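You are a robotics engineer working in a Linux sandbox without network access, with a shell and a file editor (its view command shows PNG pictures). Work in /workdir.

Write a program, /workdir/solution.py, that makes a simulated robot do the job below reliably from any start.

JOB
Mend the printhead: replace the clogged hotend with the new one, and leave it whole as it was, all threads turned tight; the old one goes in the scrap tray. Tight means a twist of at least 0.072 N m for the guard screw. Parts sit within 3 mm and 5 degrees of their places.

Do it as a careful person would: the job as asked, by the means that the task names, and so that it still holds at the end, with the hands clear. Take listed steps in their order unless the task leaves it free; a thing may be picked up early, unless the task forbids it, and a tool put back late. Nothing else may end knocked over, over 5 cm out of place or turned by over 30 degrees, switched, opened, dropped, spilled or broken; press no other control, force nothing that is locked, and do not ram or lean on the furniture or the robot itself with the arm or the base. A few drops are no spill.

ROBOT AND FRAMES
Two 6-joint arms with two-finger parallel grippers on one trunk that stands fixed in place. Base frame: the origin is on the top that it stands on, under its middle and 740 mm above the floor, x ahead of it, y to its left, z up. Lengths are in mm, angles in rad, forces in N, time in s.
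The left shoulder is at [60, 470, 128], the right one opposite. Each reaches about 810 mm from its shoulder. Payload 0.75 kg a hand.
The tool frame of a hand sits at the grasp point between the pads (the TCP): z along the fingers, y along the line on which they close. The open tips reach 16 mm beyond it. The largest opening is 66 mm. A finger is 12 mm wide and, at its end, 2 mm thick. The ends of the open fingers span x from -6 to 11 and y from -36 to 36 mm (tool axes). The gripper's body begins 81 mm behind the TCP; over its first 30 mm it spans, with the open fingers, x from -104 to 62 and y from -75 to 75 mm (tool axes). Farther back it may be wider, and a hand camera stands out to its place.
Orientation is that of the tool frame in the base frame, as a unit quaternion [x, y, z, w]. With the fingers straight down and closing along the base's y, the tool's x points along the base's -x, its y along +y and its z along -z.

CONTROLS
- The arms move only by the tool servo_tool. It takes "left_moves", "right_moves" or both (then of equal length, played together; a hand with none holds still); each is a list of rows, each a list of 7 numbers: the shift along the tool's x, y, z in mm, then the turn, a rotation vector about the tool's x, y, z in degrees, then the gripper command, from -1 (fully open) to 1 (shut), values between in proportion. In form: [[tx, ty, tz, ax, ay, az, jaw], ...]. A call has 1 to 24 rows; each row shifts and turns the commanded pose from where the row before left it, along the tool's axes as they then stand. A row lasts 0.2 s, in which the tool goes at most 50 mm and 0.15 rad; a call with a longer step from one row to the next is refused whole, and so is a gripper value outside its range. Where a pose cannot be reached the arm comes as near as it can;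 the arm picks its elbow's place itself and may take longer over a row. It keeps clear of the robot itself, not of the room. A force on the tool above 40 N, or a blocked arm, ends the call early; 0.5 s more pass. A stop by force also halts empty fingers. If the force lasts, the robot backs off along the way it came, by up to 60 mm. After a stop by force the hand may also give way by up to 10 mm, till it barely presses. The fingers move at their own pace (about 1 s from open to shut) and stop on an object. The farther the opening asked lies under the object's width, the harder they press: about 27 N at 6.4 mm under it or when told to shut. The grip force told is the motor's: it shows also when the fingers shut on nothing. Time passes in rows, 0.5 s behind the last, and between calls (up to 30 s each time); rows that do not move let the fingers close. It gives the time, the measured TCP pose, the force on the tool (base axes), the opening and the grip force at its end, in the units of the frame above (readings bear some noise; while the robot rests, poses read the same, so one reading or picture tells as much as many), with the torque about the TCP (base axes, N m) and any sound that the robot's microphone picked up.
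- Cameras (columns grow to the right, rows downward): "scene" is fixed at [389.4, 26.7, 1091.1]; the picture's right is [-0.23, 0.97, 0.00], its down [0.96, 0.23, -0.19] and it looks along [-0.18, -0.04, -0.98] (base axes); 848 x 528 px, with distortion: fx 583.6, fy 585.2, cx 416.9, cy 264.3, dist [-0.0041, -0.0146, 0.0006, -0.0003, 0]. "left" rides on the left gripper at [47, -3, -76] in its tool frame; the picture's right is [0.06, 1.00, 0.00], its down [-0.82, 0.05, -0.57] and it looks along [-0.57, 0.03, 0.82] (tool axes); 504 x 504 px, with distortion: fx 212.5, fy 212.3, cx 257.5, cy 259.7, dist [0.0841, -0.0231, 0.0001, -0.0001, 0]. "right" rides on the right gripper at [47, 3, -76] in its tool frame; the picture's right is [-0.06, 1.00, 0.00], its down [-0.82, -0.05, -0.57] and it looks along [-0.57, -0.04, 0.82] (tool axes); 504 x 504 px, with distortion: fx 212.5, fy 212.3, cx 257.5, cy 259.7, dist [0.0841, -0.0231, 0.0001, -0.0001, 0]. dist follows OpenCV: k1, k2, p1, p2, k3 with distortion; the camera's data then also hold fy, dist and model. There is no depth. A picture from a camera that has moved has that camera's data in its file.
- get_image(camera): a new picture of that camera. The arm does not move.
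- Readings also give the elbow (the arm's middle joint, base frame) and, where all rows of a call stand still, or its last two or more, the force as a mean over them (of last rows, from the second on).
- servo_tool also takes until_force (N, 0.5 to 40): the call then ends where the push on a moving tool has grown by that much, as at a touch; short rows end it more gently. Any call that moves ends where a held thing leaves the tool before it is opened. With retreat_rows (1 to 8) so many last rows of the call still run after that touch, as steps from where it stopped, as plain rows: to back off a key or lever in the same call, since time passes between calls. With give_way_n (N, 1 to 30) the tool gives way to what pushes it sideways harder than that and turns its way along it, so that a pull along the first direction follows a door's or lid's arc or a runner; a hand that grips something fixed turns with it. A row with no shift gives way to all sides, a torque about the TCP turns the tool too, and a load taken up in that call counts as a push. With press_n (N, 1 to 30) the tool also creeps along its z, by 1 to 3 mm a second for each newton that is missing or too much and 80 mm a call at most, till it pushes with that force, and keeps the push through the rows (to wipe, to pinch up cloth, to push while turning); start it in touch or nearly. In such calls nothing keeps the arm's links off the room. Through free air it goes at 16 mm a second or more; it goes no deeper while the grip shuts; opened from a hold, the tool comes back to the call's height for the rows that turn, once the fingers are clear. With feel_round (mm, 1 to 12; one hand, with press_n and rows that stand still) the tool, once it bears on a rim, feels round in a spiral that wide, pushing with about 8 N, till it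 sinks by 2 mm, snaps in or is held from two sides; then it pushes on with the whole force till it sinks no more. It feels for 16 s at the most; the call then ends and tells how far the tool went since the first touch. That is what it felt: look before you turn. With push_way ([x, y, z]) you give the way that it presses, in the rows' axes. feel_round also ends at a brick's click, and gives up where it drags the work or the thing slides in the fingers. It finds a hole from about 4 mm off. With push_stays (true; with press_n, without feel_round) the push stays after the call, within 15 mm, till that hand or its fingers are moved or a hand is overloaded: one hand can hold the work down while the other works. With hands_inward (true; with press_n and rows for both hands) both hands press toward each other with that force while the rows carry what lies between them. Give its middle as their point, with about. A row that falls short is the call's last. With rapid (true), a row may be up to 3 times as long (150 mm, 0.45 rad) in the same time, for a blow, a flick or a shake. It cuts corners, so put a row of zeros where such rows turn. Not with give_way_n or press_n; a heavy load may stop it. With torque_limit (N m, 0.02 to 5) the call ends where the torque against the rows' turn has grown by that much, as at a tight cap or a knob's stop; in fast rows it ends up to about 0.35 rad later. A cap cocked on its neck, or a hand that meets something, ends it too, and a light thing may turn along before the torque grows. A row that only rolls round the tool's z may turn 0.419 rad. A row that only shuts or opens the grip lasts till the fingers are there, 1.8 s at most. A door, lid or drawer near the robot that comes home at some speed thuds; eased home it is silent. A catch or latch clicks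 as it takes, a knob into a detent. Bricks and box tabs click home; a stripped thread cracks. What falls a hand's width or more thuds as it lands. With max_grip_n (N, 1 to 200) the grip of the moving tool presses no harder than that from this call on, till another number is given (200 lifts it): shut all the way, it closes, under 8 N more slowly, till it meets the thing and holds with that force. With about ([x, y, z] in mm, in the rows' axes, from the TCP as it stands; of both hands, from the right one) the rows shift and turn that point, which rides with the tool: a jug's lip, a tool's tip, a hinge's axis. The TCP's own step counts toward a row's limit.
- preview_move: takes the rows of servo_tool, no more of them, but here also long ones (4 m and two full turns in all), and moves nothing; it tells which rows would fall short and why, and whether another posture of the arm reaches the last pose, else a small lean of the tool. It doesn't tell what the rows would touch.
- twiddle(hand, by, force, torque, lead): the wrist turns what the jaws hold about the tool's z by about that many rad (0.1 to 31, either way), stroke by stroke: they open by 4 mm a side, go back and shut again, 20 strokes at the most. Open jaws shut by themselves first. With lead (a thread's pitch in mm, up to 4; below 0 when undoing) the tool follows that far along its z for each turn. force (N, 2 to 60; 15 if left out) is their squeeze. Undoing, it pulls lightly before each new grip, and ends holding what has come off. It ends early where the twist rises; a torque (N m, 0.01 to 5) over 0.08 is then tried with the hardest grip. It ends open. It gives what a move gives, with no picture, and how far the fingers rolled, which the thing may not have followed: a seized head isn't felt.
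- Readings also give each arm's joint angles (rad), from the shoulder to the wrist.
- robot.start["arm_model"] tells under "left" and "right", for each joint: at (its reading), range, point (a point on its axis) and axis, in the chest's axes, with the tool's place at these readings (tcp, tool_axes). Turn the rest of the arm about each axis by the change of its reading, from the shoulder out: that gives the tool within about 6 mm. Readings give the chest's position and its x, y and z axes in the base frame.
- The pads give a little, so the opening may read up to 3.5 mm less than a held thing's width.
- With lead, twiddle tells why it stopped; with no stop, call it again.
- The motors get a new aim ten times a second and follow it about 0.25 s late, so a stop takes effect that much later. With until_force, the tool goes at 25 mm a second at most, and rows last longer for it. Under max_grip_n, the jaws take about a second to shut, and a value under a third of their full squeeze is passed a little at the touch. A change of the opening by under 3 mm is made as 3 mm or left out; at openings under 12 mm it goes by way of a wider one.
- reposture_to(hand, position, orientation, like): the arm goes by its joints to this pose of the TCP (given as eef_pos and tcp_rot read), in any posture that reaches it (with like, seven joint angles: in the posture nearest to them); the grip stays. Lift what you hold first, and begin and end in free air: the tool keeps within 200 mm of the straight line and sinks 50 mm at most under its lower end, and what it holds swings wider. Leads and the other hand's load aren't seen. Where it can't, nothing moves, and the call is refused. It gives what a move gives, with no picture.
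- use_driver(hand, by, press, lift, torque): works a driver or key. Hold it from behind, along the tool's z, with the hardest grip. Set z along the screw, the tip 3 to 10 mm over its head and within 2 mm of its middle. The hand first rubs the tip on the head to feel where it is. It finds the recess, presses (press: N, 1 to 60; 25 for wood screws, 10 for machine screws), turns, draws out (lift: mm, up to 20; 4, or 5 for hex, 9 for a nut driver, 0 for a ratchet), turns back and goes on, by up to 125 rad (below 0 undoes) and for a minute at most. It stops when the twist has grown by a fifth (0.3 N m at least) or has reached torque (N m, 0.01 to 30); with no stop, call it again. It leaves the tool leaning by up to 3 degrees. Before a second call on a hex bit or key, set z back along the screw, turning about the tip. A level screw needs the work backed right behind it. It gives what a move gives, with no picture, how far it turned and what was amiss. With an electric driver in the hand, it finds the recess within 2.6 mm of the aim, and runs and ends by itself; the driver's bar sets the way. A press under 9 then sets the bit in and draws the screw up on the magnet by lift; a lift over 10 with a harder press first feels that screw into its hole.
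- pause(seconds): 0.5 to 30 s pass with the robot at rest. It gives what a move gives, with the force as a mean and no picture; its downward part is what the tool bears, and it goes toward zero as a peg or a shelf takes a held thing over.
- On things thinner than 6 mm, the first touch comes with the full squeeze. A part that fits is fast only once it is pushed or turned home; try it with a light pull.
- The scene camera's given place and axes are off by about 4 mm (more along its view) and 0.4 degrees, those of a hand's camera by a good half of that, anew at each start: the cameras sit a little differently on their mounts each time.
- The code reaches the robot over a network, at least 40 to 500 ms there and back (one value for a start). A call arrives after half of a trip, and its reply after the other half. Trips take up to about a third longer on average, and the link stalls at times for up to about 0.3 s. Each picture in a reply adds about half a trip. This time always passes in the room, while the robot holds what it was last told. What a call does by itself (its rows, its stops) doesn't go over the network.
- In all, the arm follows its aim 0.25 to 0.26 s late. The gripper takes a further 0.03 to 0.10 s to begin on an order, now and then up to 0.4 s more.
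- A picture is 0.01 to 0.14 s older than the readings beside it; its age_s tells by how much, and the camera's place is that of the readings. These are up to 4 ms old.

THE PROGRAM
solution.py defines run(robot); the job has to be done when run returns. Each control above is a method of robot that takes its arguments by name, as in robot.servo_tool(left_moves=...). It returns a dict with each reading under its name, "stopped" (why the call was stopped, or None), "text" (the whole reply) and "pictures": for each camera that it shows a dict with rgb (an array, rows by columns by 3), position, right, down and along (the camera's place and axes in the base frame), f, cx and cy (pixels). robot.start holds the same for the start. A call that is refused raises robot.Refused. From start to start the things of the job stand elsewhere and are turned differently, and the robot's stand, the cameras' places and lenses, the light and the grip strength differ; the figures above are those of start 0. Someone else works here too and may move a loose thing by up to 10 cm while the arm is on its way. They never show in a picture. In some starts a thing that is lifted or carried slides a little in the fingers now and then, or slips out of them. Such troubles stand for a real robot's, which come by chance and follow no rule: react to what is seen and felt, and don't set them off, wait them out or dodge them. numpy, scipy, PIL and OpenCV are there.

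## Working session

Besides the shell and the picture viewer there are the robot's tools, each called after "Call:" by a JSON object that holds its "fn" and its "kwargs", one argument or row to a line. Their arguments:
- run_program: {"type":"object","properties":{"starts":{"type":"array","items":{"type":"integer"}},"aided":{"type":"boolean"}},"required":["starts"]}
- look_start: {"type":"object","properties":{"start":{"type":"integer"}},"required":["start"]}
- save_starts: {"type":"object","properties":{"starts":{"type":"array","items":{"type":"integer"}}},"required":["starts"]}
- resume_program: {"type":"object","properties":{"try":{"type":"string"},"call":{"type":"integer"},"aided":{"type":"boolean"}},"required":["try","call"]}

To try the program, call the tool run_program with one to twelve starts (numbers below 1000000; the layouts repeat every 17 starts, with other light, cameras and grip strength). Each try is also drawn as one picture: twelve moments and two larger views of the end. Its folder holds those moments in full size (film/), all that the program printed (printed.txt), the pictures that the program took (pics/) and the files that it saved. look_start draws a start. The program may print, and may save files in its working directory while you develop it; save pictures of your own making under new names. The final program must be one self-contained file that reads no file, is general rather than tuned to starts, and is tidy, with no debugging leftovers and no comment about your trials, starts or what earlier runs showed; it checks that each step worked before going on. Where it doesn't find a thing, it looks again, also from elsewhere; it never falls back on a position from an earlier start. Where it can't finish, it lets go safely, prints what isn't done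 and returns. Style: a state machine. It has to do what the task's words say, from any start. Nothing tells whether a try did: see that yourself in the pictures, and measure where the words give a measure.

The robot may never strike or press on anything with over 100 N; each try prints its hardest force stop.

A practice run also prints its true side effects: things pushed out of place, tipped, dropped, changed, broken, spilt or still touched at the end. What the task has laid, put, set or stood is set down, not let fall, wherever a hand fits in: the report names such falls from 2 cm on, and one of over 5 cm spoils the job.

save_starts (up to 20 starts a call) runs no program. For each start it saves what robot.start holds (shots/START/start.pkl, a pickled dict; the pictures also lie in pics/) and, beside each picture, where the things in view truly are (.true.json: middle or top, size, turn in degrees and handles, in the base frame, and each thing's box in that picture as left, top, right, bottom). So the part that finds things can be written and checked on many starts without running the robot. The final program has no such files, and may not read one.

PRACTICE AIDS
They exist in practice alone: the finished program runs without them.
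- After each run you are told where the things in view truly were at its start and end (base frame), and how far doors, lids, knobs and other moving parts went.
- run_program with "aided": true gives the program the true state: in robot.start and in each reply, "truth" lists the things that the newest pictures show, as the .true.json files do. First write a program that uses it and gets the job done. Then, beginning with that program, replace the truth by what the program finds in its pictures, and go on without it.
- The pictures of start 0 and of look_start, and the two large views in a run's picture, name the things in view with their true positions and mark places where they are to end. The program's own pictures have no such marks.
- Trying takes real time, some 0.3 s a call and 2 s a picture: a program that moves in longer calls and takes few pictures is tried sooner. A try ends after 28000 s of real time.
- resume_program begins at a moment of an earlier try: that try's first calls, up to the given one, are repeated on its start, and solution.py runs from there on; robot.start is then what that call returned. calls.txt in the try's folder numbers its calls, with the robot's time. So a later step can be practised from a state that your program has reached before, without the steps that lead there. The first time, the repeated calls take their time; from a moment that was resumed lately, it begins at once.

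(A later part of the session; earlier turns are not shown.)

```bash
cd /workdir && sed -n 431,860p src/60_job.py
```

```text
        arm.move(aim(7), 13)
        for height in (-1, -3.5, -6):
            before = arm.pose[2, 3]
            arm.move(aim(height), 2.5, touch=True)
            if arm.pose[2, 3] - aim(height)[2, 3] > 1.8 or before - arm.pose[2, 3] < 0.7:
                break
        if arm.pose[2, 3] - aim(0)[2, 3] > 8:
            raise Trouble(f"something is in the way under the {part.name}")
        self.let_go(arm, part, level(part.pose, frame[2, 3]))

    def free_spot(self, arm, part, towards, yaws, suits=lambda frame: True):
        """A place on the bare table, as near to a point as may be, for the part that a hand holds."""
        fingers = np.array([(0, side * (part.opening / 2 + 8), TIP) for side in (1, -1)])
        footprint = np.vstack([part.shape.points, apply(inverse(part.place), fingers)])
        waiting = [thing.middle[:2] for thing in (self.new, self.old) if thing.on is None]
        cells = grid(np.arange(-150, 450, 15), np.arange(-420, 421, 15))
        cells = cells[self.room(cells) > 14]

        def options():
            for cell in cells[np.argsort(np.linalg.norm(cells - towards, axis=1))][:500]:
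                for yaw in yaws:
                    frame = flat(*cell, yaw, part.rest) @ shift(-part.grasps[0][0, 3])
                    points = apply(frame, footprint)
                    if self.room(points).min() > 13 and all(np.linalg.norm(points[:, :2] - other, axis=1).min() > 75 for other in waiting):
                        poses = [shift(0, 0, up) @ frame @ inverse(part.place) for up in (0, 50)]
                        if all(map(arm.reaches, poses)) and suits(frame):
                            yield poses

        poses = self.bench.choose(arm, options(), 26, 8, opening=part.opening, table=False)
        if not poses:
            raise Trouble(f"no room on the table for the {part.name}")
        return poses[0] @ part.place

    def park(self, part, arm):
        """Lays the part that a hand holds on the table, on that hand's side of the printhead."""
        if part.on is arm:
            side = unit(arm.shoulder[:2] - self.nest.middle[:2])
            yaws = yaw_of(self.nest.pose) + np.array([0, 45, -45, 90, -90]) * DEG
            self.lay(arm, part, self.free_spot(arm, part, apply(self.nest.pose, GUARD.mark)[:2] + 130 * side, yaws))
            self.bench.sight(arm, part)

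    def hand_over(self, part, giver, taker, grasps):
        """Lays a hotend down where the taker can get at it by one of the grasps."""
        def suits(frame):
            return self.grasp_for(taker, part, frame, grasps, least=14) is not None

        yaws = yaw_of(part.pose) + np.array([0, 45, -45, 90, -90, 135, -135, 180]) * DEG
        self.lay(giver, part, self.free_spot(giver, part, (self.nest.middle[0], 0), yaws, suits))
        self.bench.sight(giver, part)

    def in_tray(self, hotend):
        ends = apply(inverse(self.tray.pose) @ hotend.pose, [(-62, 0, 23), (-2, 0, 23)])
        return (np.abs(ends[:, :2]) < (62, 52)).all()

    def place_in_tray(self):
        """Brings the clogged hotend over the tray, wherever that now stands, and gives the pose for it there."""
        bench, far, old = self.bench, self.far, self.old
        for _ in range(4):
            frames = (self.tray.pose @ flat(x, y, yaw * DEG, 4 + old.rest) @ shift(32)
                      for x, y in ((0, 0), (12, 0), (-12, 0), (0, 8), (0, -8)) for yaw in range(0, 360, 30))
            options = sorted(([shift(0, 0, up) @ frame @ inverse(old.place) for up in (0, 70)] for frame in frames),
                             key=lambda poses: abs(far.joints(poses[0])[5]) // 0.9)
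            poses = bench.choose(far, options, opening=old.opening, ignore=[self.tray], table=False)
            if not poses:
                raise Trouble("no way into the scrap tray")
            bench.travel(far, poses[1])
            self.tray.doubt = self.tray.doubt + np.diag(ON_TABLE) ** 2
            if bench.sight(far, self.tray):
                return poses[0] @ old.place
        raise Trouble("the scrap tray does not stay in one place")

    # ---- putting parts in

    def install(self, part, grasps=None):
        """Takes a part from the table, or off again if it sits askew, and lowers it onto its seat."""
        arm, bench = self.near, self.bench
        self.remove(part, grasps)
        if part.on is not arm:
            self.pick_up(arm, part, grasps)

        def aim(height, offset=SHY):
            return self.carriage.pose @ shift(*offset, height) @ inverse(part.place)

        bench.travel(arm, aim(part.lift + 6))
        self.check_hold(arm, part)
        arm.move(aim(part.meets + 6), 10)
        for offset in np.subtract(RETRY_OFFSETS, (0.9 * (part is self.new), 0)):
            self.check_hold(arm, part)
            arm.settle(aim(part.meets + 2, offset), 0.5, 4, apply(part.place, NECK), self.carriage.pose[:3, :3] @ (*SHY, 10))
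            if self.lower(part) < part.meets - 3:
                break
            arm.move(aim(part.meets + 4, offset), 4)
        else:
            raise Trouble(f"the {part.name} does not find its seat")
        self.let_go(arm, part, self.carriage.pose, self.carriage)
        self.check_seated(part)

    def lower(self, part):
        """Lowers a part from just above its guides for as long as it sinks. Gives how high it is left.

        The hotend comes down a little short of its place, and slides on till its groove drops over the saddle.
        """
        arm, height = self.near, part.meets
        arm.nudge(-2.5 * Z, -5.5 * Z)
        for _ in range(4):
            if part is self.new and self.raised(part) > 5:
                arm.nudge(0.7 * self.carriage.pose[:3, 0])
        for _ in range(3):
            if part in (self.clamp, self.duct):
                arm.feel(3, 5)
            self.check_hold(arm, part)
            height, before = self.raised(part), height
            if height < 1 or before - height < 1.5:
                break
            if part not in (self.clamp, self.duct):
                arm.nudge(*np.linspace(0, -(height + 1) * Z, 3)[1:])
        return height

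    def check_seated(self, part):
        for _ in range(3):
            part.put(self.carriage.pose, self.carriage, (1, 1, 2.5, 0.03, 0.03, 0.02))
            if not self.carriage_lifted(self.near, part):
                break
            view = self.near.pose
            self.seat_carriage()
            self.bench.travel(self.near, view)
        share = self.bench.observe(self.near, part)[part]
        if share < 0.55 or self.raised(part) > 1.8 or tilt_of(part.place) > 3 * DEG:
            raise Trouble(f"the {part.name} does not sit right")
        part.put(self.carriage.pose, self.carriage, SEATED)

    # ---- the electric driver

    def work_screws(self, wanted):
        if any(screw.state != wanted for screw in self.screws):
            self.take_driver()
            self.set_bar(wanted == "tight")
            for screw in sorted(self.screws, key=lambda screw: norm(screw.middle - self.far.shoulder)):
                if screw.state != wanted:
                    self.turn_screw(screw, wanted)
        if self.driver.on is self.far:
            self.set_bar(self.bar_as_found)
            self.stow_driver()
        self.inspect_screws()
        for screw in self.screws:
            if screw.state != wanted:
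                raise Trouble(f"the {screw.name} is not {wanted} yet")

    def over(self, screw, height, turn=0.0):
        """The driver's pose with its tip so high over a screw's head."""
        point = screw.middle + Z * height
        return flat(*point[:2], self.far.heading(point) - np.pi / 2 + turn, point[2])

    def read_bar(self, picture):
        """Sees toward which side the bar's red end points, and whether it sticks out."""
        frame = inverse(picture.camera) @ self.driver.pose
        bars = list(itertools.product((1, -1), (False, True)))
        nudged = [frame @ shift(x, 0, z) for x in (0, -1, 1) for z in (0, -1, 1)]
        self.bar = max(bars, key=lambda bar: contrast(picture, bar_shape(*bar), nudged, 1.6).max())

    def take_driver(self):
        bench, far, driver = self.bench, self.far, self.driver
        if driver.on is far:
            return
        holds = [leaning((0, 0, 146), np.pi / 2, tilt * DEG) for tilt in (36, 40, 44, 48)]
        hold = next((hold for hold in holds if all(far.reaches(self.over(screw, 35) @ hold) for screw in self.screws)), holds[-1])
        for _ in range(4):
            ways = sorted((driver.pose, driver.pose @ spin(Z, np.pi)), key=lambda way: -way[:2, 1] @ (driver.middle - far.shoulder)[:2])
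            poses = bench.choose(far, ([way @ hold @ shift(0, 0, -back) for back in (0, 75)] for way in ways), 8, 0, ignore=[driver], opening=FULL_OPENING)
            if not poses:
                raise Trouble("the far hand cannot get at the driver")
            driver.put(poses[0] @ inverse(hold), doubt=(5, 5, 2, 0.03, 0.03, 0.08))
            bench.travel(far, poses[1], FULL_OPENING)
            if bench.sight(far, driver):
                break
        far.move(driver.pose @ hold @ shift(0, 0, -38), 14)
        driver.loosen((2, 2, 1.5, 0.02, 0.02, 0.04))
        self.block.put(flat(*apply(driver.pose, (0, 0, 60))[:2], yaw_of(self.block.pose)))
        picture = far.picture()
        if bench.observe(far, driver, self.block, picture=picture)[driver] < 0.5:
            raise Trouble("the driver is gone from before the hand")
        self.read_bar(picture)
        self.bar_as_found = self.bar[1] if self.bar_as_found is None else self.bar_as_found
        self.driver_home = inverse(self.block.pose) @ flat(*self.block.pose[:2, 3], yaw_of(driver.pose))
        far.move(driver.pose @ hold, 10, touch=True)
        far.settle(driver.pose @ hold, 0.8, 3)
        if abs(far.grip(0) - driver.width) > 3:
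            far.grip(FULL_OPENING)
            raise Trouble("the fingers did not shut on the driver as they should")
        driver.put(driver.pose, far)
        far.weight, start = DRIVER_WEIGHT, far.pose
        for height, step in ((10, 3), (35, 8), (62, 8), (BLOCK_TOP + 24, 13)):
            far.move(shift(0, 0, height) @ start, step)
        self.check_hold(far, driver)

    def stow_driver(self):
        bench, far, driver, block = self.bench, self.far, self.driver, self.block

        def aim(height, x=0, y=0):
            return block.pose @ self.driver_home @ shift(x, y, height) @ inverse(driver.place)

        for _ in range(3):
            poses = bench.choose(far, ([aim(BLOCK_TOP + 26, x, y)] for y in (-62, -45) for x in (22, -22)), 14, 0)
            bench.travel(far, poses[0] if poses else aim(BLOCK_TOP + 26))
            self.check_hold(far, driver)
            block.loosen(ON_TABLE)
            if bench.sight(far, block):
                break
        far.move(aim(BLOCK_TOP + 16), 14)
        tip = driver.place[:3, 3]
        for x, y in ((0, 0), (0, 3.5), (0, -3.5), (3.5, 0), (-3.5, 0), (0, 7), (0, -7)):
            far.move(aim(BLOCK_TOP + 9, x, y), 5)
            far.settle(aim(BLOCK_TOP + 5, x, y), 0.9, 4, tip)
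            far.move(aim(BLOCK_TOP - 6, x, y), 3, touch=True)
            if driver.pose[2, 3] < block.pose[2, 3] + BLOCK_TOP - 3:
                break
        else:
            raise Trouble("the driver does not find its hole")
        for height in (BLOCK_TOP - 16, 14, DRIVER_REST - 1):
            far.move(aim(height, x, y), 7 if height > 10 else 3, touch=True)
            if driver.pose[2, 3] > block.pose[2, 3] + height + 6:
                raise Trouble("the driver does not go into its hole")
        far.weight = 0.0
        far.ease()
        far.grip(FULL_OPENING)
        driver.put(level(driver.pose, DRIVER_REST), doubt=(3, 3, 2, 0.03, 0.03, 0.05))
        far.move(far.pose @ shift(0, 0, -75), 14)
        bench.sight(far, driver)

    def set_bar(self, driving):
        """Pinches the bar's end in with the near hand, while the far hand holds the driver out to it."""
        bench, near, far, driver = self.bench, self.near, self.far, self.driver
        if self.bar[1] == driving:
            return
        side = -self.bar[0] if driving else self.bar[0]
        pinch = leaning((3 * side, -5, 109), -np.pi / 2, 70 * DEG) @ spin(Z, -side * 14 * DEG) @ shift(0, 0, -TIP) @ PAD
        yaw = far.heading(near.shoulder) - np.pi / 2
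        stations = [flat(x, y, yaw, z) @ spin(X, 15 * DEG) @ shift(0, 0, -102)
                    for z in (260, 300) for x in (170, 140, 210, 250) for y in (0, 40, -40)]
        near_gap = bench.clearance(near, [far], FULL_OPENING)
        fitting = [station for station in stations
                   if all(near.reaches(tool) and near_gap(near.joints(tool)) > MARGIN for tool in (station @ pinch, station @ pinch @ shift(0, 0, -70)))]
        bench.travel(near, bench.perch(near), FULL_OPENING)
        poses = bench.choose(far, ([station @ inverse(driver.place)] for station in fitting))
        if not poses:
            raise Trouble("no room to switch the driver")
        bench.travel(far, poses[0])
        self.check_hold(far, driver)
        bench.travel(near, driver.pose @ pinch @ shift(0, 0, -70), meet=True)
        for back, doubt in ((32, (5, 5, 5, 0.03, 0.03, 0.03)), (0, (2, 2, 2, 0.02, 0.02, 0.02))):
            driver.loosen(doubt)
            if bench.observe(near, driver)[driver] < 0.45:
                raise Trouble("the near camera does not show the driver")
            near.move(driver.pose @ pinch @ shift(0, 0, -back), 10)
        near.move(driver.pose @ pinch)
        for force in (8, 18, 32):
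            if near.grip(0, max_grip_n=force) < 47.5 or "click" in near.heard:
                break
        near.grip(FULL_OPENING, max_grip_n=200)
        near.move(near.pose @ shift(0, 0, -70), 14)
        driver.loosen(IN_HAND)
        picture = near.picture()
        bench.observe(near, driver, picture=picture)
        self.read_bar(picture)
        bench.travel(near, bench.perch(near), meet=True)
        self.check_hold(far, driver)
        if self.bar[1] != driving:
            raise Trouble("the driver's bar did not switch")

    def turn_screw(self, screw, wanted):
        """Sets the bit into a screw under the eyes of both hands, and pushes, which makes the driver run."""
        bench, near, far, driver = self.bench, self.near, self.far, self.driver
        hovers = ([self.over(screw, 24, turn * DEG) @ inverse(driver.place)] for turn in (0, 10, -10, 20, -20))
        poses = bench.choose(far, hovers, ignore=[self.nest, near])
        if not poses:
            raise Trouble(f"the driver does not reach the {screw.name}")
        turn = yaw_of(poses[0] @ driver.place) - yaw_of(self.over(screw, 0))

        def aim(height):
            return self.over(screw, height, turn) @ inverse(driver.place)

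        def watch(view):
            bench.travel(near, view, FULL_OPENING, meet=True)
            if bench.observe(near, driver, screw)[driver] < 0.45:
                raise Trouble("the near camera does not show the bit")

        bench.travel(far, poses[0])
        self.check_hold(far, driver)
        far.move(aim(12), 6)
        pairs = ([near.facing(screw.middle, side + swing, tilt, distance, 33) for side in (40, -40)]
                 for swing in (0, 20, -20, 40, -40) for distance in (235, 265) for tilt in (22, 12))
        views = bench.choose(near, pairs, 18, 8)
        if not views:
            raise Trouble(f"no clear view of the {screw.name}")
        for _ in range(5):
            views.sort(key=lambda view: norm(view[:3, 3] - near.pose[:3, 3]))
            driver.loosen((2, 2, 2, 0.01, 0.01, 0.01))
            watch(views[0])
            watch(views[1])
            done = self.set_bit(screw, aim) and self.run_driver(wanted)
            self.draw_bit()
            if done:
                screw.stands(0 if wanted == "tight" else THREAD, wanted)
            else:
                screw.loosen((0.5, 0.5, 2, 0.003, 0.003, 0.003))
            far.move(aim(24 if done else 14), 6)
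            self.check_hold(far, driver)
            if done:
                return
        raise Trouble(f"the {screw.name} does not turn {wanted}")

    @property
    def bit_height(self):
        """How far the bit's tip is above where it stands in a tight screw."""
        return apply(inverse(self.carriage.pose), self.driver.pose[:3, 3])[2] - HEAD_TOP + RECESS

    def set_bit(self, screw, aim):
        """Lowers the bit lightly onto a screw. Tells whether it came to stand in the recess."""
        far, driver = self.far, self.driver
        for within in (1.2, 0.8):
            far.settle(aim(4), within, 3, driver.place[:3, 3])
            self.bench.observe(self.near, driver)
        far.nudge(-3 * Z, -6 * Z, -9 * Z)
        miss = driver.pose[:3, 3] - screw.middle
        return norm(miss[:2]) < 2 and miss[2] < 1.5

    def run_driver(self, wanted):
        """Pushes on the driver, which makes it run, till its clutch clicks or the screw has risen out of its thread."""
        start, heights = self.driver.pose[:2, 3], []
        for _ in self.far.press([4, 8] + [13] * 16):
            heights.append(self.bit_height)
            if norm(self.driver.pose[:2, 3] - start) > 4:
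                break
            if wanted == "tight" and "click" in self.far.heard:
                return heights[-1] < THREAD / 2
            if wanted == "loose" and len(heights) > 7 and heights[-1] - heights[-4] < 0.4:
                return heights[-1] > THREAD / 2 or heights[-1] - min(heights) > 0.8 * THREAD
        return False

    def draw_bit(self):
        """Lifts the bit out of the recess, turning it to and fro so that it does not take the carriage along."""
        far, start, tip = self.far, self.far.pose, self.driver.pose[:3, 3]
        for swing in (2.5, 4, 6):
            steps = [(0, swing), (0, swing), (1, 0.5), (2, swing), (3, 0.5), (4, swing), (4.5, swing / 2), (4.5, swing / 2)]
            far.follow([far.joints(far.reading_for(shift(0, 0, up) @ about(tip, spin(Z, turn * DEG)) @ start))
                        for up, turn in steps], touch=True)
            if not self.carriage_lifted(self.near, self.driver):
                return
        raise Trouble("the bit sticks in the screw")

    def inspect_screws(self):
        """Looks from close by how far each screw's head stands above its tight place."""
        bench, near = self.bench, self.near
        between = apply(self.guard.pose, (POST_X, 0, HEAD_TOP))
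        views = bench.choose(near, ([near.facing(between, turn, tilt, distance)]
                                    for distance in (140, 165) for tilt in (32, 22) for turn in (0, 30, -30, 60, -60)))
        if not views:
            raise Trouble("no clear view of the screws")
        bench.travel(near, views[0], FULL_OPENING)
        picture = near.picture()
        bench.observe(near, picture=picture)
        for screw in self.screws:
            frame = inverse(near.pose @ near.mount) @ self.guard.pose @ screw.seat
            fits = [(height, Fit(picture, lambda x: [(SCREW, frame @ shift(x[0], x[1], x[2] + height))], (0.6, 0.6, 1.2), (2.5, 1.5)))
                    for height in (0, 2, THREAD, 7)]
            height, fit = max(fits, key=lambda pair: pair[1].firm[0])
            if fit.share[0] < 0.35:
                raise Trouble(f"the {screw.name} is not to be seen")
            height += fit.x[2]
            contradicts = height > 1.8 if screw.state == "tight" else height < 2.2
            screw.stands(height, "unknown" if contradicts else screw.state)

    # ---- when a step fails

    def recover(self):
        """Notes what the hands have lost, takes them clear, and looks at everything anew."""
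        fallen = []
        for arm in self.arms:
            arm.ease()
            for thing in [thing for thing in self.bench.things if thing.on is arm]:
                if arm.opening < thing.width - 4:
                    thing.put(level(thing.pose, thing.rest), doubt=SPOTTED)
                    fallen.append(thing)
                    arm.weight = 0.0
                elif isinstance(thing, Part) and self.on_guides(thing):
                    self.let_go(arm, thing, self.carriage.pose, self.carriage)
        for arm in (self.near, self.far):
            self.back_off(arm)
        self.look_round(fallen)

    def on_guides(self, part):
        place = apply(inverse(self.carriage.pose) @ part.pose, NECK) - NECK
        return norm(place[:2]) < 2.5 and place[2] < part.meets - 3

    def back_off(self, arm):
        """Draws a hand out from among things: an empty one backward, a laden one upward."""
        laden = bool(self.bench.load(arm))
        gap = self.bench.clearance(arm)
        if not laden:
            arm.grip(np.clip(arm.opening + 14, 30, FULL_OPENING), max_grip_n=200)
        for _ in range(4):
            target = shift(0, 0, 25) @ arm.pose if laden else arm.pose @ shift(0, 0, -25)
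            if gap(arm.joints(arm.pose)) > 12 or not arm.reaches(target):
                break
            arm.move(target, 7, touch=True)

    def give_up(self, state):
        """Puts down what the hands hold, takes them clear, and tells what is left to do."""
        for arm in self.arms:
            for thing in [thing for thing in self.bench.things if thing.on is arm]:
                for _ in range(3):
                    if thing.on is arm:
                        self.attempt(self.stow_driver if thing is self.driver else lambda: self.park(thing, arm))
            self.attempt(lambda: self.bench.travel(arm, self.bench.perch(arm)))
        print("Not done:", ", ".join(STEPS[STEPS.index(state):]))

    def attempt(self, step):
        """Gives what a step gives; if it fails, says why and recovers as far as that goes."""
        for action in (step, self.recover, self.recover):
            try:
                return action()
            except (Trouble, self.robot.Refused) as trouble:
                print("Trouble:", trouble)


def run(robot):
    Job(robot).run()
```

```bash
cd /workdir && cat src/20_vision.py
```

```text
# --------------------------------------------------------------------------- pictures and outlines
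# A colour is a weighting of log(r, g, b) that is higher on a thing than around it, so that
# neither the light's strength nor its cast matters.

TEAL = (-1.0, 0.5, 0.5)
YELLOW = (0.7, 0.3, -1.0)
GREEN = (-0.6, 1.0, -0.4)
RED = (1.0, -0.7, -0.3)
BLUE = (-0.7, -0.3, 1.0)
PURE_BLUE = (-0.2, -0.8, 1.0)
ORANGE = (1.0, -0.4, -0.6)
PALE = (-0.7, 0.0, 1.0)
WHITE = (-0.2, 0.3, 0.9)
STEEL = (-0.7, -0.3, 1.0)
DARK = (-0.33, -0.33, -0.33)
BRIGHT = (0.33, 0.33, 0.33)
ANY = (0.0, 0.0, 0.0)


def sample(image, pixels):
    """The image's values at sub-pixel places."""
    shape = pixels.shape[:-1]
    grid = pixels.reshape(shape[0], -1, 2).astype(np.float32)
    values = cv2.remap(image, grid[..., 0], grid[..., 1], cv2.INTER_LINEAR, borderMode=cv2.BORDER_REPLICATE)
    return values.reshape(shape + image.shape[2:])


class Picture:
    """A picture with its lens, the camera's pose as best known, and the part that fingers hide."""

    def __init__(self, data):
        self.rgb = np.asarray(data["rgb"], np.float32)[..., :3]
        self.log = np.log(cv2.GaussianBlur(self.rgb, (0, 0), 0.8) + 8)
        axes = np.column_stack([data["right"], data["down"], data["along"]])
        self.camera = pose(data["position"], Rotation.from_matrix(axes).as_matrix())
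        self.focal = np.array([data["f"], data.get("fy", data["f"])], float)
        self.centre = np.array([data["cx"], data["cy"]], float)
        self.dist = np.array(data.get("dist", np.zeros(5)), float)
        self.clear = np.zeros(self.rgb.shape[:2], np.float32)
        self.clear[3:-3, 3:-3] = 1

    def project(self, points):
        """Pixels of points given in the camera's frame."""
        plane = points[..., :2] / np.maximum(points[..., 2:], 1e-3)
        x, y = plane[..., 0], plane[..., 1]
        r2 = np.minimum(x * x + y * y, 3.2)
        k1, k2, p1, p2, k3 = self.dist
        gain = 1 + r2 * (k1 + r2 * (k2 + r2 * k3))
        bent = [x * gain + 2 * p1 * x * y + p2 * (r2 + 2 * x * x), y * gain + p1 * (r2 + 2 * y * y) + 2 * p2 * x * y]
        return np.clip(np.stack(bent, -1) * self.focal + self.centre, -5000, 5000)

    def pixels(self, points):
        """Pixels of points given in the base frame."""
        return self.project(apply(inverse(self.camera), points))

    def rays(self, pixels):
        """Unit rays, in the base frame, through pixels."""
        lens = np.array([[self.focal[0], 0, self.centre[0]], [0, self.focal[1], self.centre[1]], [0, 0, 1]])
        plane = cv2.undistortPoints(np.asarray(pixels, float).reshape(-1, 1, 2), lens, self.dist).reshape(-1, 2)
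        return unit(np.c_[plane, np.ones(len(plane))]) @ self.camera[:3, :3].T

    def on_level(self, pixels, height):
        """Where the rays through pixels meet a level plane."""
        rays = self.rays(pixels)
        return self.camera[:3, 3] + rays * ((height - self.camera[2, 3]) / np.minimum(rays[:, 2:], -0.02))

    def shows(self, points):
        """Which points of the base frame lie in the picture, clear of the fingers."""
        return sample(self.clear, self.pixels(points)) > 0.99


def grid(*axes):
    return np.stack(np.meshgrid(*axes, indexing="ij"), -1).reshape(-1, len(axes))


def rectangle(x0, x1, y0, y1, step=5.0, margin=3.0):
    """Points round a rectangle, with their outward directions."""
    xs = np.linspace(x0 + margin, x1 - margin, max(2, int((x1 - x0 - 2 * margin) / step) + 1))
    ys = np.linspace(y0 + margin, y1 - margin, max(2, int((y1 - y0 - 2 * margin) / step) + 1))
    return np.array([(x1, y, 1, 0) for y in ys] + [(x0, y, -1, 0) for y in ys]
                    + [(x, y1, 0, 1) for x in xs] + [(x, y0, 0, -1) for x in xs], float)


def circle(x, y, radius, count=12):
    angles = (np.arange(count) + 0.5) * 2 * np.pi / count
    out = np.c_[np.cos(angles), np.sin(angles)]
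    return np.c_[out * radius + (x, y), out]


def hole(ring):
    return ring * (1, 1, -1, -1)


def edges(points, outward, along, colour):
    """Rows of edge samples: point, direction off the thing, direction along the edge, colour."""
    return np.hstack([np.broadcast_to(part, np.shape(points)) for part in (points, outward, along, colour)])


def outline(ring, low, high, eye, colour):
    """The outline of an upright prism as seen from eye; a foot or top given as None is left out."""
    facing = ((eye[:2] - ring[:, :2]) * ring[:, 2:]).sum(1) > 0
    height = np.where(facing, np.nan if low is None else low, np.nan if high is None else high)
    ring, height = ring[~np.isnan(height)], height[~np.isnan(height)]
    outward = np.c_[ring[:, 2:], np.zeros(len(ring))]
    return edges(np.c_[ring[:, :2], height], outward, np.cross(outward, Z), colour)


def silhouette(box, radius, eye, colour, step=4.0):
    """The outline, as seen from eye, of a box (x0, x1, y0, y1, z0, z1) whose edges are rounded."""
    core = np.reshape(box, (3, 2)) + (radius, -radius)
    rows = [np.zeros((0, 12))]
    for run, first, second in ((0, 1, 2), (1, 2, 0), (2, 0, 1)):
        low, high = core[run]
        count = int((high - low) / step)
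        for a, b in ((0, 0), (0, 1), (1, 0), (1, 1)):
            out_a, out_b = np.eye(3)[first] * (2 * a - 1), np.eye(3)[second] * (2 * b - 1)
            points = np.zeros((count, 3))
            points[:, run] = low + (np.arange(count) + 0.5) * (high - low) / max(count, 1)
            points[:, first], points[:, second] = core[first, a], core[second, b]
            normal = unit(np.cross(np.eye(3)[run], points - eye))
            normal *= np.where(normal @ (out_a + out_b) < 0, -1, 1)[:, None]
            on_rim = (normal @ out_a > -0.03) & (normal @ out_b > -0.03)
            rows.append(edges(points + radius * normal, normal, np.eye(3)[run], colour)[on_rim])
    return np.vstack(rows)


def cylinder(start, end, radius, eye, colour, step=3.0):
    """The two long sides of a rod's outline, as seen from eye."""
    way = np.subtract(end, start)
    points = np.linspace(start, end, max(2, int(norm(way) / step) + 1))
    side = unit(np.cross(way, points - eye))
    return np.vstack([edges(points + sign * radius * side, sign * side, unit(way), colour) for sign in (1, -1)])


class Shape:
    """A thing's look and bulk.

    edges(eye) gives its edge samples and boxes (x0, x1, y0, y1, z0, z1) its bulk. A search starts where
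    its mark, a point, has the tint, and goes in steps of grain. skin lists (point, colour, least): there
    the thing has at least so much more of that colour than the table.
    """

    def __init__(self, edges_from, boxes=(), mark=(0, 0, 0), tint=BRIGHT, grain=4.0, skin=()):
        self.edges, self.skin = edges_from, skin
        self.boxes = np.array(boxes, float).reshape(-1, 3, 2)
        self.mark, self.tint, self.grain = np.array(mark, float), tint, grain
        self.points = np.vstack([np.zeros((0, 3))] + [grid(*(np.linspace(a, b, int((b - a) / 19) + 2) for a, b in box))
                                                      for box in self.boxes])

    def hides(self, points, eye):
        if not len(self.boxes):
            return np.zeros(len(points), bool)
        way = unit(eye - points)
        way[np.abs(way) < 1e-6] = 1e-6
        cuts = (self.boxes[:, None] - points[None, :, :, None]) / way[None, :, :, None]
        enter, leave = cuts.min(3).max(2), cuts.max(3).min(2)
        return ((enter < leave) & (leave > 5.5) & (enter < np.linalg.norm(eye - points, axis=1))).any(0)

    def own_edges(self, eye):
        rows = np.vstack([np.zeros((0, 12))] + self.edges(eye))
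        return rows[~self.hides(rows[:, :3], eye)]

    def distance(self, points):
        """How far points lie from the bulk; below 0 inside it."""
        beyond = np.maximum(self.boxes[:, None, :, 0] - points, points - self.boxes[:, None, :, 1])
        return (np.linalg.norm(np.maximum(beyond, 0), axis=2) + np.minimum(beyond.max(2), 0)).min(0)


def visible_edges(picture, placed, blockers=()):
    """For (shape, pose in the camera's frame) pairs: the edge samples of each that the picture can show."""
    everything = [*placed, *blockers]
    eyes = [inverse(frame)[:3, 3] for _, frame in everything]
    found = []
    for index, (shape, frame) in enumerate(placed):
        rows = shape.own_edges(eyes[index])
        if len(rows):
            points = apply(frame, rows[:, :3])
            shown = (sample(picture.clear, picture.project(points)) > 0.99) & (points[:, 2] > 10)
            for other, (other_shape, other_frame) in enumerate(everything):
                if other != index:
                    shown &= ~other_shape.hides(apply(inverse(other_frame), points), eyes[other])
            rows = rows[shown]
        found.append(rows)
    return found


def find_steps(picture, frame, rows, reach):
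    """Looks across each edge sample for its step of colour: gives places, normals and the steps' heights."""
    spot = picture.project(apply(frame, rows[:, :3]))
    along = unit(picture.project(apply(frame, rows[:, :3] + 0.1 * rows[:, 6:9])) - spot)
    outward = picture.project(apply(frame, rows[:, :3] + 0.1 * rows[:, 3:6])) - spot
    normal = along[:, ::-1] * (-1, 1)
    normal *= np.where((normal * outward).sum(1, keepdims=True) < 0, -1, 1)
    offsets = np.arange(-reach - 2, reach + 2.01, 0.5)
    across = spot[:, None] + normal[:, None] * offsets[:, None]
    profile = sum(sample(picture.rgb, across + along[:, None] * k) for k in (-1, 0, 1)) / 3
    change = np.log((profile[:, 1:-7] + 8) / (profile[:, 7:-1] + 8))
    steps = np.where(rows[:, 9:].any(1, keepdims=True), (change * rows[:, None, 9:]).sum(2), np.abs(change).mean(2))
    every = np.arange(len(rows))
    best = (np.minimum(steps, 0.35) + 0.2 * steps - 0.06 * (offsets[4:-4] / reach) ** 2).argmax(1)
    height = steps[every, best]
    best += 4
    blend = (profile * unit(profile[every, best - 3] - profile[every, best + 3])[:, None]).sum(2)
    slope = blend[:, :-2] - blend[:, 2:]
    near = np.clip(best[:, None] - 1 + np.arange(-2, 3), 1, slope.shape[1] - 2)
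    peak = near[every, slope[every[:, None], near].argmax(1)]
    before, at, after = (slope[every, peak + k] for k in (-1, 0, 1))
    offset = offsets[peak + 1] + 0.5 * np.clip(0.5 * (before - after) / np.minimum(before - 2 * at + after, -1e-3), -1, 1)
    return spot + normal * offset[:, None], normal, height


class Fit:
    """Fits the unknowns of a scene to a picture's edges.

    scene(x) lists (shape, pose in the camera's frame); x is expected within sigma of zero.
    Afterwards shown and hits count, for each shape, the edge samples that are in view and that match;
    firm counts the faint ones among these for less.
    """

    def __init__(self, picture, scene, sigma, reaches=(5, 3, 2, 1.5), start=None, blockers=()):
        self.sigma, self.blockers = np.asarray(sigma, float), blockers
        self.x = np.zeros(len(sigma)) if start is None else np.array(start, float)
        for reach in reaches:
            self.refine(picture, scene, reach)
        self.share = self.hits / np.maximum(self.shown, 1)
        self.spread = np.sqrt(np.diag(self.covariance))

    def refine(self, picture, scene, reach):
        placed = scene(self.x)
        groups = visible_edges(picture, placed, self.blockers)
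        self.shown = np.array([len(rows) for rows in groups])
        self.hits = self.firm = np.zeros(len(groups))
        self.covariance = np.diag(self.sigma ** 2)
        matches, heights = [], []
        for index, rows in enumerate(groups):
            if len(rows):
                spot, normal, height = find_steps(picture, placed[index][1], rows, reach)
                found = height > 0.12
                if found.any():
                    matches.append((index, rows[found, :3], spot[found], normal[found]))
                    heights.append(height[found])
        if not matches:
            return

        def misses(x):
            frames = scene(x)
            return np.concatenate([((picture.project(apply(frames[index][1], points)) - spot) * normal).sum(1)
                                   for index, points, spot, normal in matches])

        miss = misses(self.x)
        nudges = np.diag(self.sigma * 1e-3)
        slopes = np.column_stack([misses(self.x + nudge) - miss for nudge in nudges]) * 1e3
        change, left = np.zeros(len(self.x)), miss
        for scale in np.geomspace(reach, max(0.35, reach / 6), 8):
            weight = 1 / (1 + (left / scale) ** 2) ** 2 / 0.6 ** 2
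            information = slopes.T @ (slopes * weight[:, None]) + np.eye(len(self.x))
            change = -np.linalg.solve(information, slopes.T @ (weight * miss) + self.x / self.sigma)
            left = miss + slopes @ change
        self.x = self.x + change * self.sigma
        self.covariance = np.linalg.inv(information) * np.outer(self.sigma, self.sigma)
        owner = np.concatenate([np.full(len(points), index) for index, points, _, _ in matches])
        close = np.abs(left) < 0.8
        self.hits = np.bincount(owner[close], minlength=len(groups))
        self.firm = np.bincount(owner[close], np.minimum(np.concatenate(heights)[close] / 0.45, 1), len(groups))


def contrast(picture, shape, frames, width):
    """How well the shape's colours stand out at each of some like poses (given in the camera's frame)."""
    frames = np.asarray(frames)
    rows = shape.own_edges(inverse(frames[0])[:3, 3])
    rows = rows[::1 + len(rows) // 120]
    turns, places = frames[:, :3, :3].transpose(0, 2, 1), frames[:, None, :3, 3]
    inner = picture.project((rows[:, :3] - width * rows[:, 3:6]) @ turns + places)
    outer = picture.project((rows[:, :3] + width * rows[:, 3:6]) @ turns + places)
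    step = ((sample(picture.log, inner) - sample(picture.log, outer)) * rows[:, 9:]).sum(2)
    return (np.clip(step, -0.15, 0.4) * sample(picture.clear, inner) * sample(picture.clear, outer)).mean(1)


def scatter(picture, shape, frame_at, width):
    """Of the poses frame_at(x), x being six unknowns of about 1, the one where the shape stands out best."""
    dice, best = np.random.default_rng(0), np.zeros(6)
    for spread in (1.3, 0.5, 0.17):
        tries = best + spread * np.vstack([np.zeros(6), dice.normal(size=(1200, 6))])
        scores = contrast(picture, shape, [frame_at(x) for x in tries], np.clip(width * spread, 1.3, 1.3 * shape.grain))
        best = tries[(scores - 0.0015 * (tries ** 2).sum(1)).argmax()]
    return best


def search(picture, shape, height=0.0, middle=(150, 0), span=(400, 480), blockers=()):
    """Looks for a thing that stands level within span of middle, and not behind the blockers (shape, pose).

    Gives (how sure, pose) pairs, the surest first.
    """
    xs, ys = (np.arange(-half, half, shape.grain) + at for at, half in zip(middle, span))
    cells = grid(xs, ys, [shape.mark[2] + height]).reshape(len(xs), len(ys), 3)
    to_camera = inverse(picture.camera)
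    shown = picture.shows(cells) & (apply(to_camera, cells)[..., 2] > 30)
    if not shown.any():
        return []
    colours = sample(picture.log, picture.pixels(cells))
    warmth = colours @ ORANGE
    ground = np.median(colours[shown & (warmth >= np.median(warmth[shown]))], axis=0)
    tint = np.where(shown, (colours - ground) @ shape.tint, 0)
    for blocker, frame in blockers:
        tinted, into = tint > 0.1, inverse(frame)
        tint[tinted] *= ~blocker.hides(apply(into, cells[tinted]), apply(into, picture.camera[:3, 3]))
    marked = cv2.dilate(np.uint8(tint > np.clip(0.45 * tint.max(), 0.12, 0.5)), np.ones((3, 3), np.uint8))
    patches = cv2.connectedComponents(marked)[1]
    radius = np.abs(shape.boxes[:, :2] - shape.mark[:2, None]).max()

    def skin_match(frames):
        """For each pose, how well the skin's colours are where they belong, from 0 to 1."""
        if not shape.skin:
            return np.ones(len(frames))
        points, wanted, least = map(np.array, zip(*shape.skin))
        points = points @ frames[:, :3, :3].transpose(0, 2, 1) + frames[:, None, :3, 3]
        more = ((sample(picture.log, picture.pixels(points)) - ground) * wanted).sum(2)
        return (np.clip(more / least, 0, 1) * picture.shows(points)).mean(1) ** 2

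    guesses = []
    for patch in np.argsort(-np.bincount(patches.ravel(), np.maximum(tint, 0).ravel() ** 2)[1:])[:14] + 1:
        places = cells[patches == patch] * (1, 1, 0)
        places = places[np.argsort(-tint[patches == patch])[:700]]
        width = max(0.8 * shape.grain, 1.5 * norm(places.mean(0) - picture.camera[:3, 3]) / picture.focal[0])
        for yaw in np.linspace(0, 2 * np.pi, 4 * int(1.2 * radius / shape.grain + 1), endpoint=False):
            frames = np.tile(flat(0, 0, yaw, height) @ shift(*-shape.mark[:2]), (len(places), 1, 1))
            frames[:, :3, 3] += places
            scores = contrast(picture, shape, to_camera @ frames, width) * skin_match(frames)
            guesses.append((scores.max(), frames[scores.argmax()]))
    found = []
    for _, frame in sorted(guesses, key=lambda guess: -guess[0])[:8]:
        def at(x):
            return frame @ about(shape.mark, from_twist(x))

        reach = max(3.0, 1.3 * shape.grain * picture.focal[0] / norm(frame[:3, 3] - picture.camera[:3, 3]))
        sigma = [shape.grain, shape.grain, 1.5, 0.02, 0.02, shape.grain / radius]
        fit = Fit(picture, lambda x: [(shape, to_camera @ at(x))], sigma, np.geomspace(reach, 1.5, 4))
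        whole = len(shape.own_edges(apply(inverse(frame), picture.camera[:3, 3])))
        found.append((fit.firm[0] / max(fit.shown[0], 0.6 * whole, 1) * skin_match(at(fit.x)[None])[0], at(fit.x)))
    return sorted(found, key=lambda pair: -pair[0])
```

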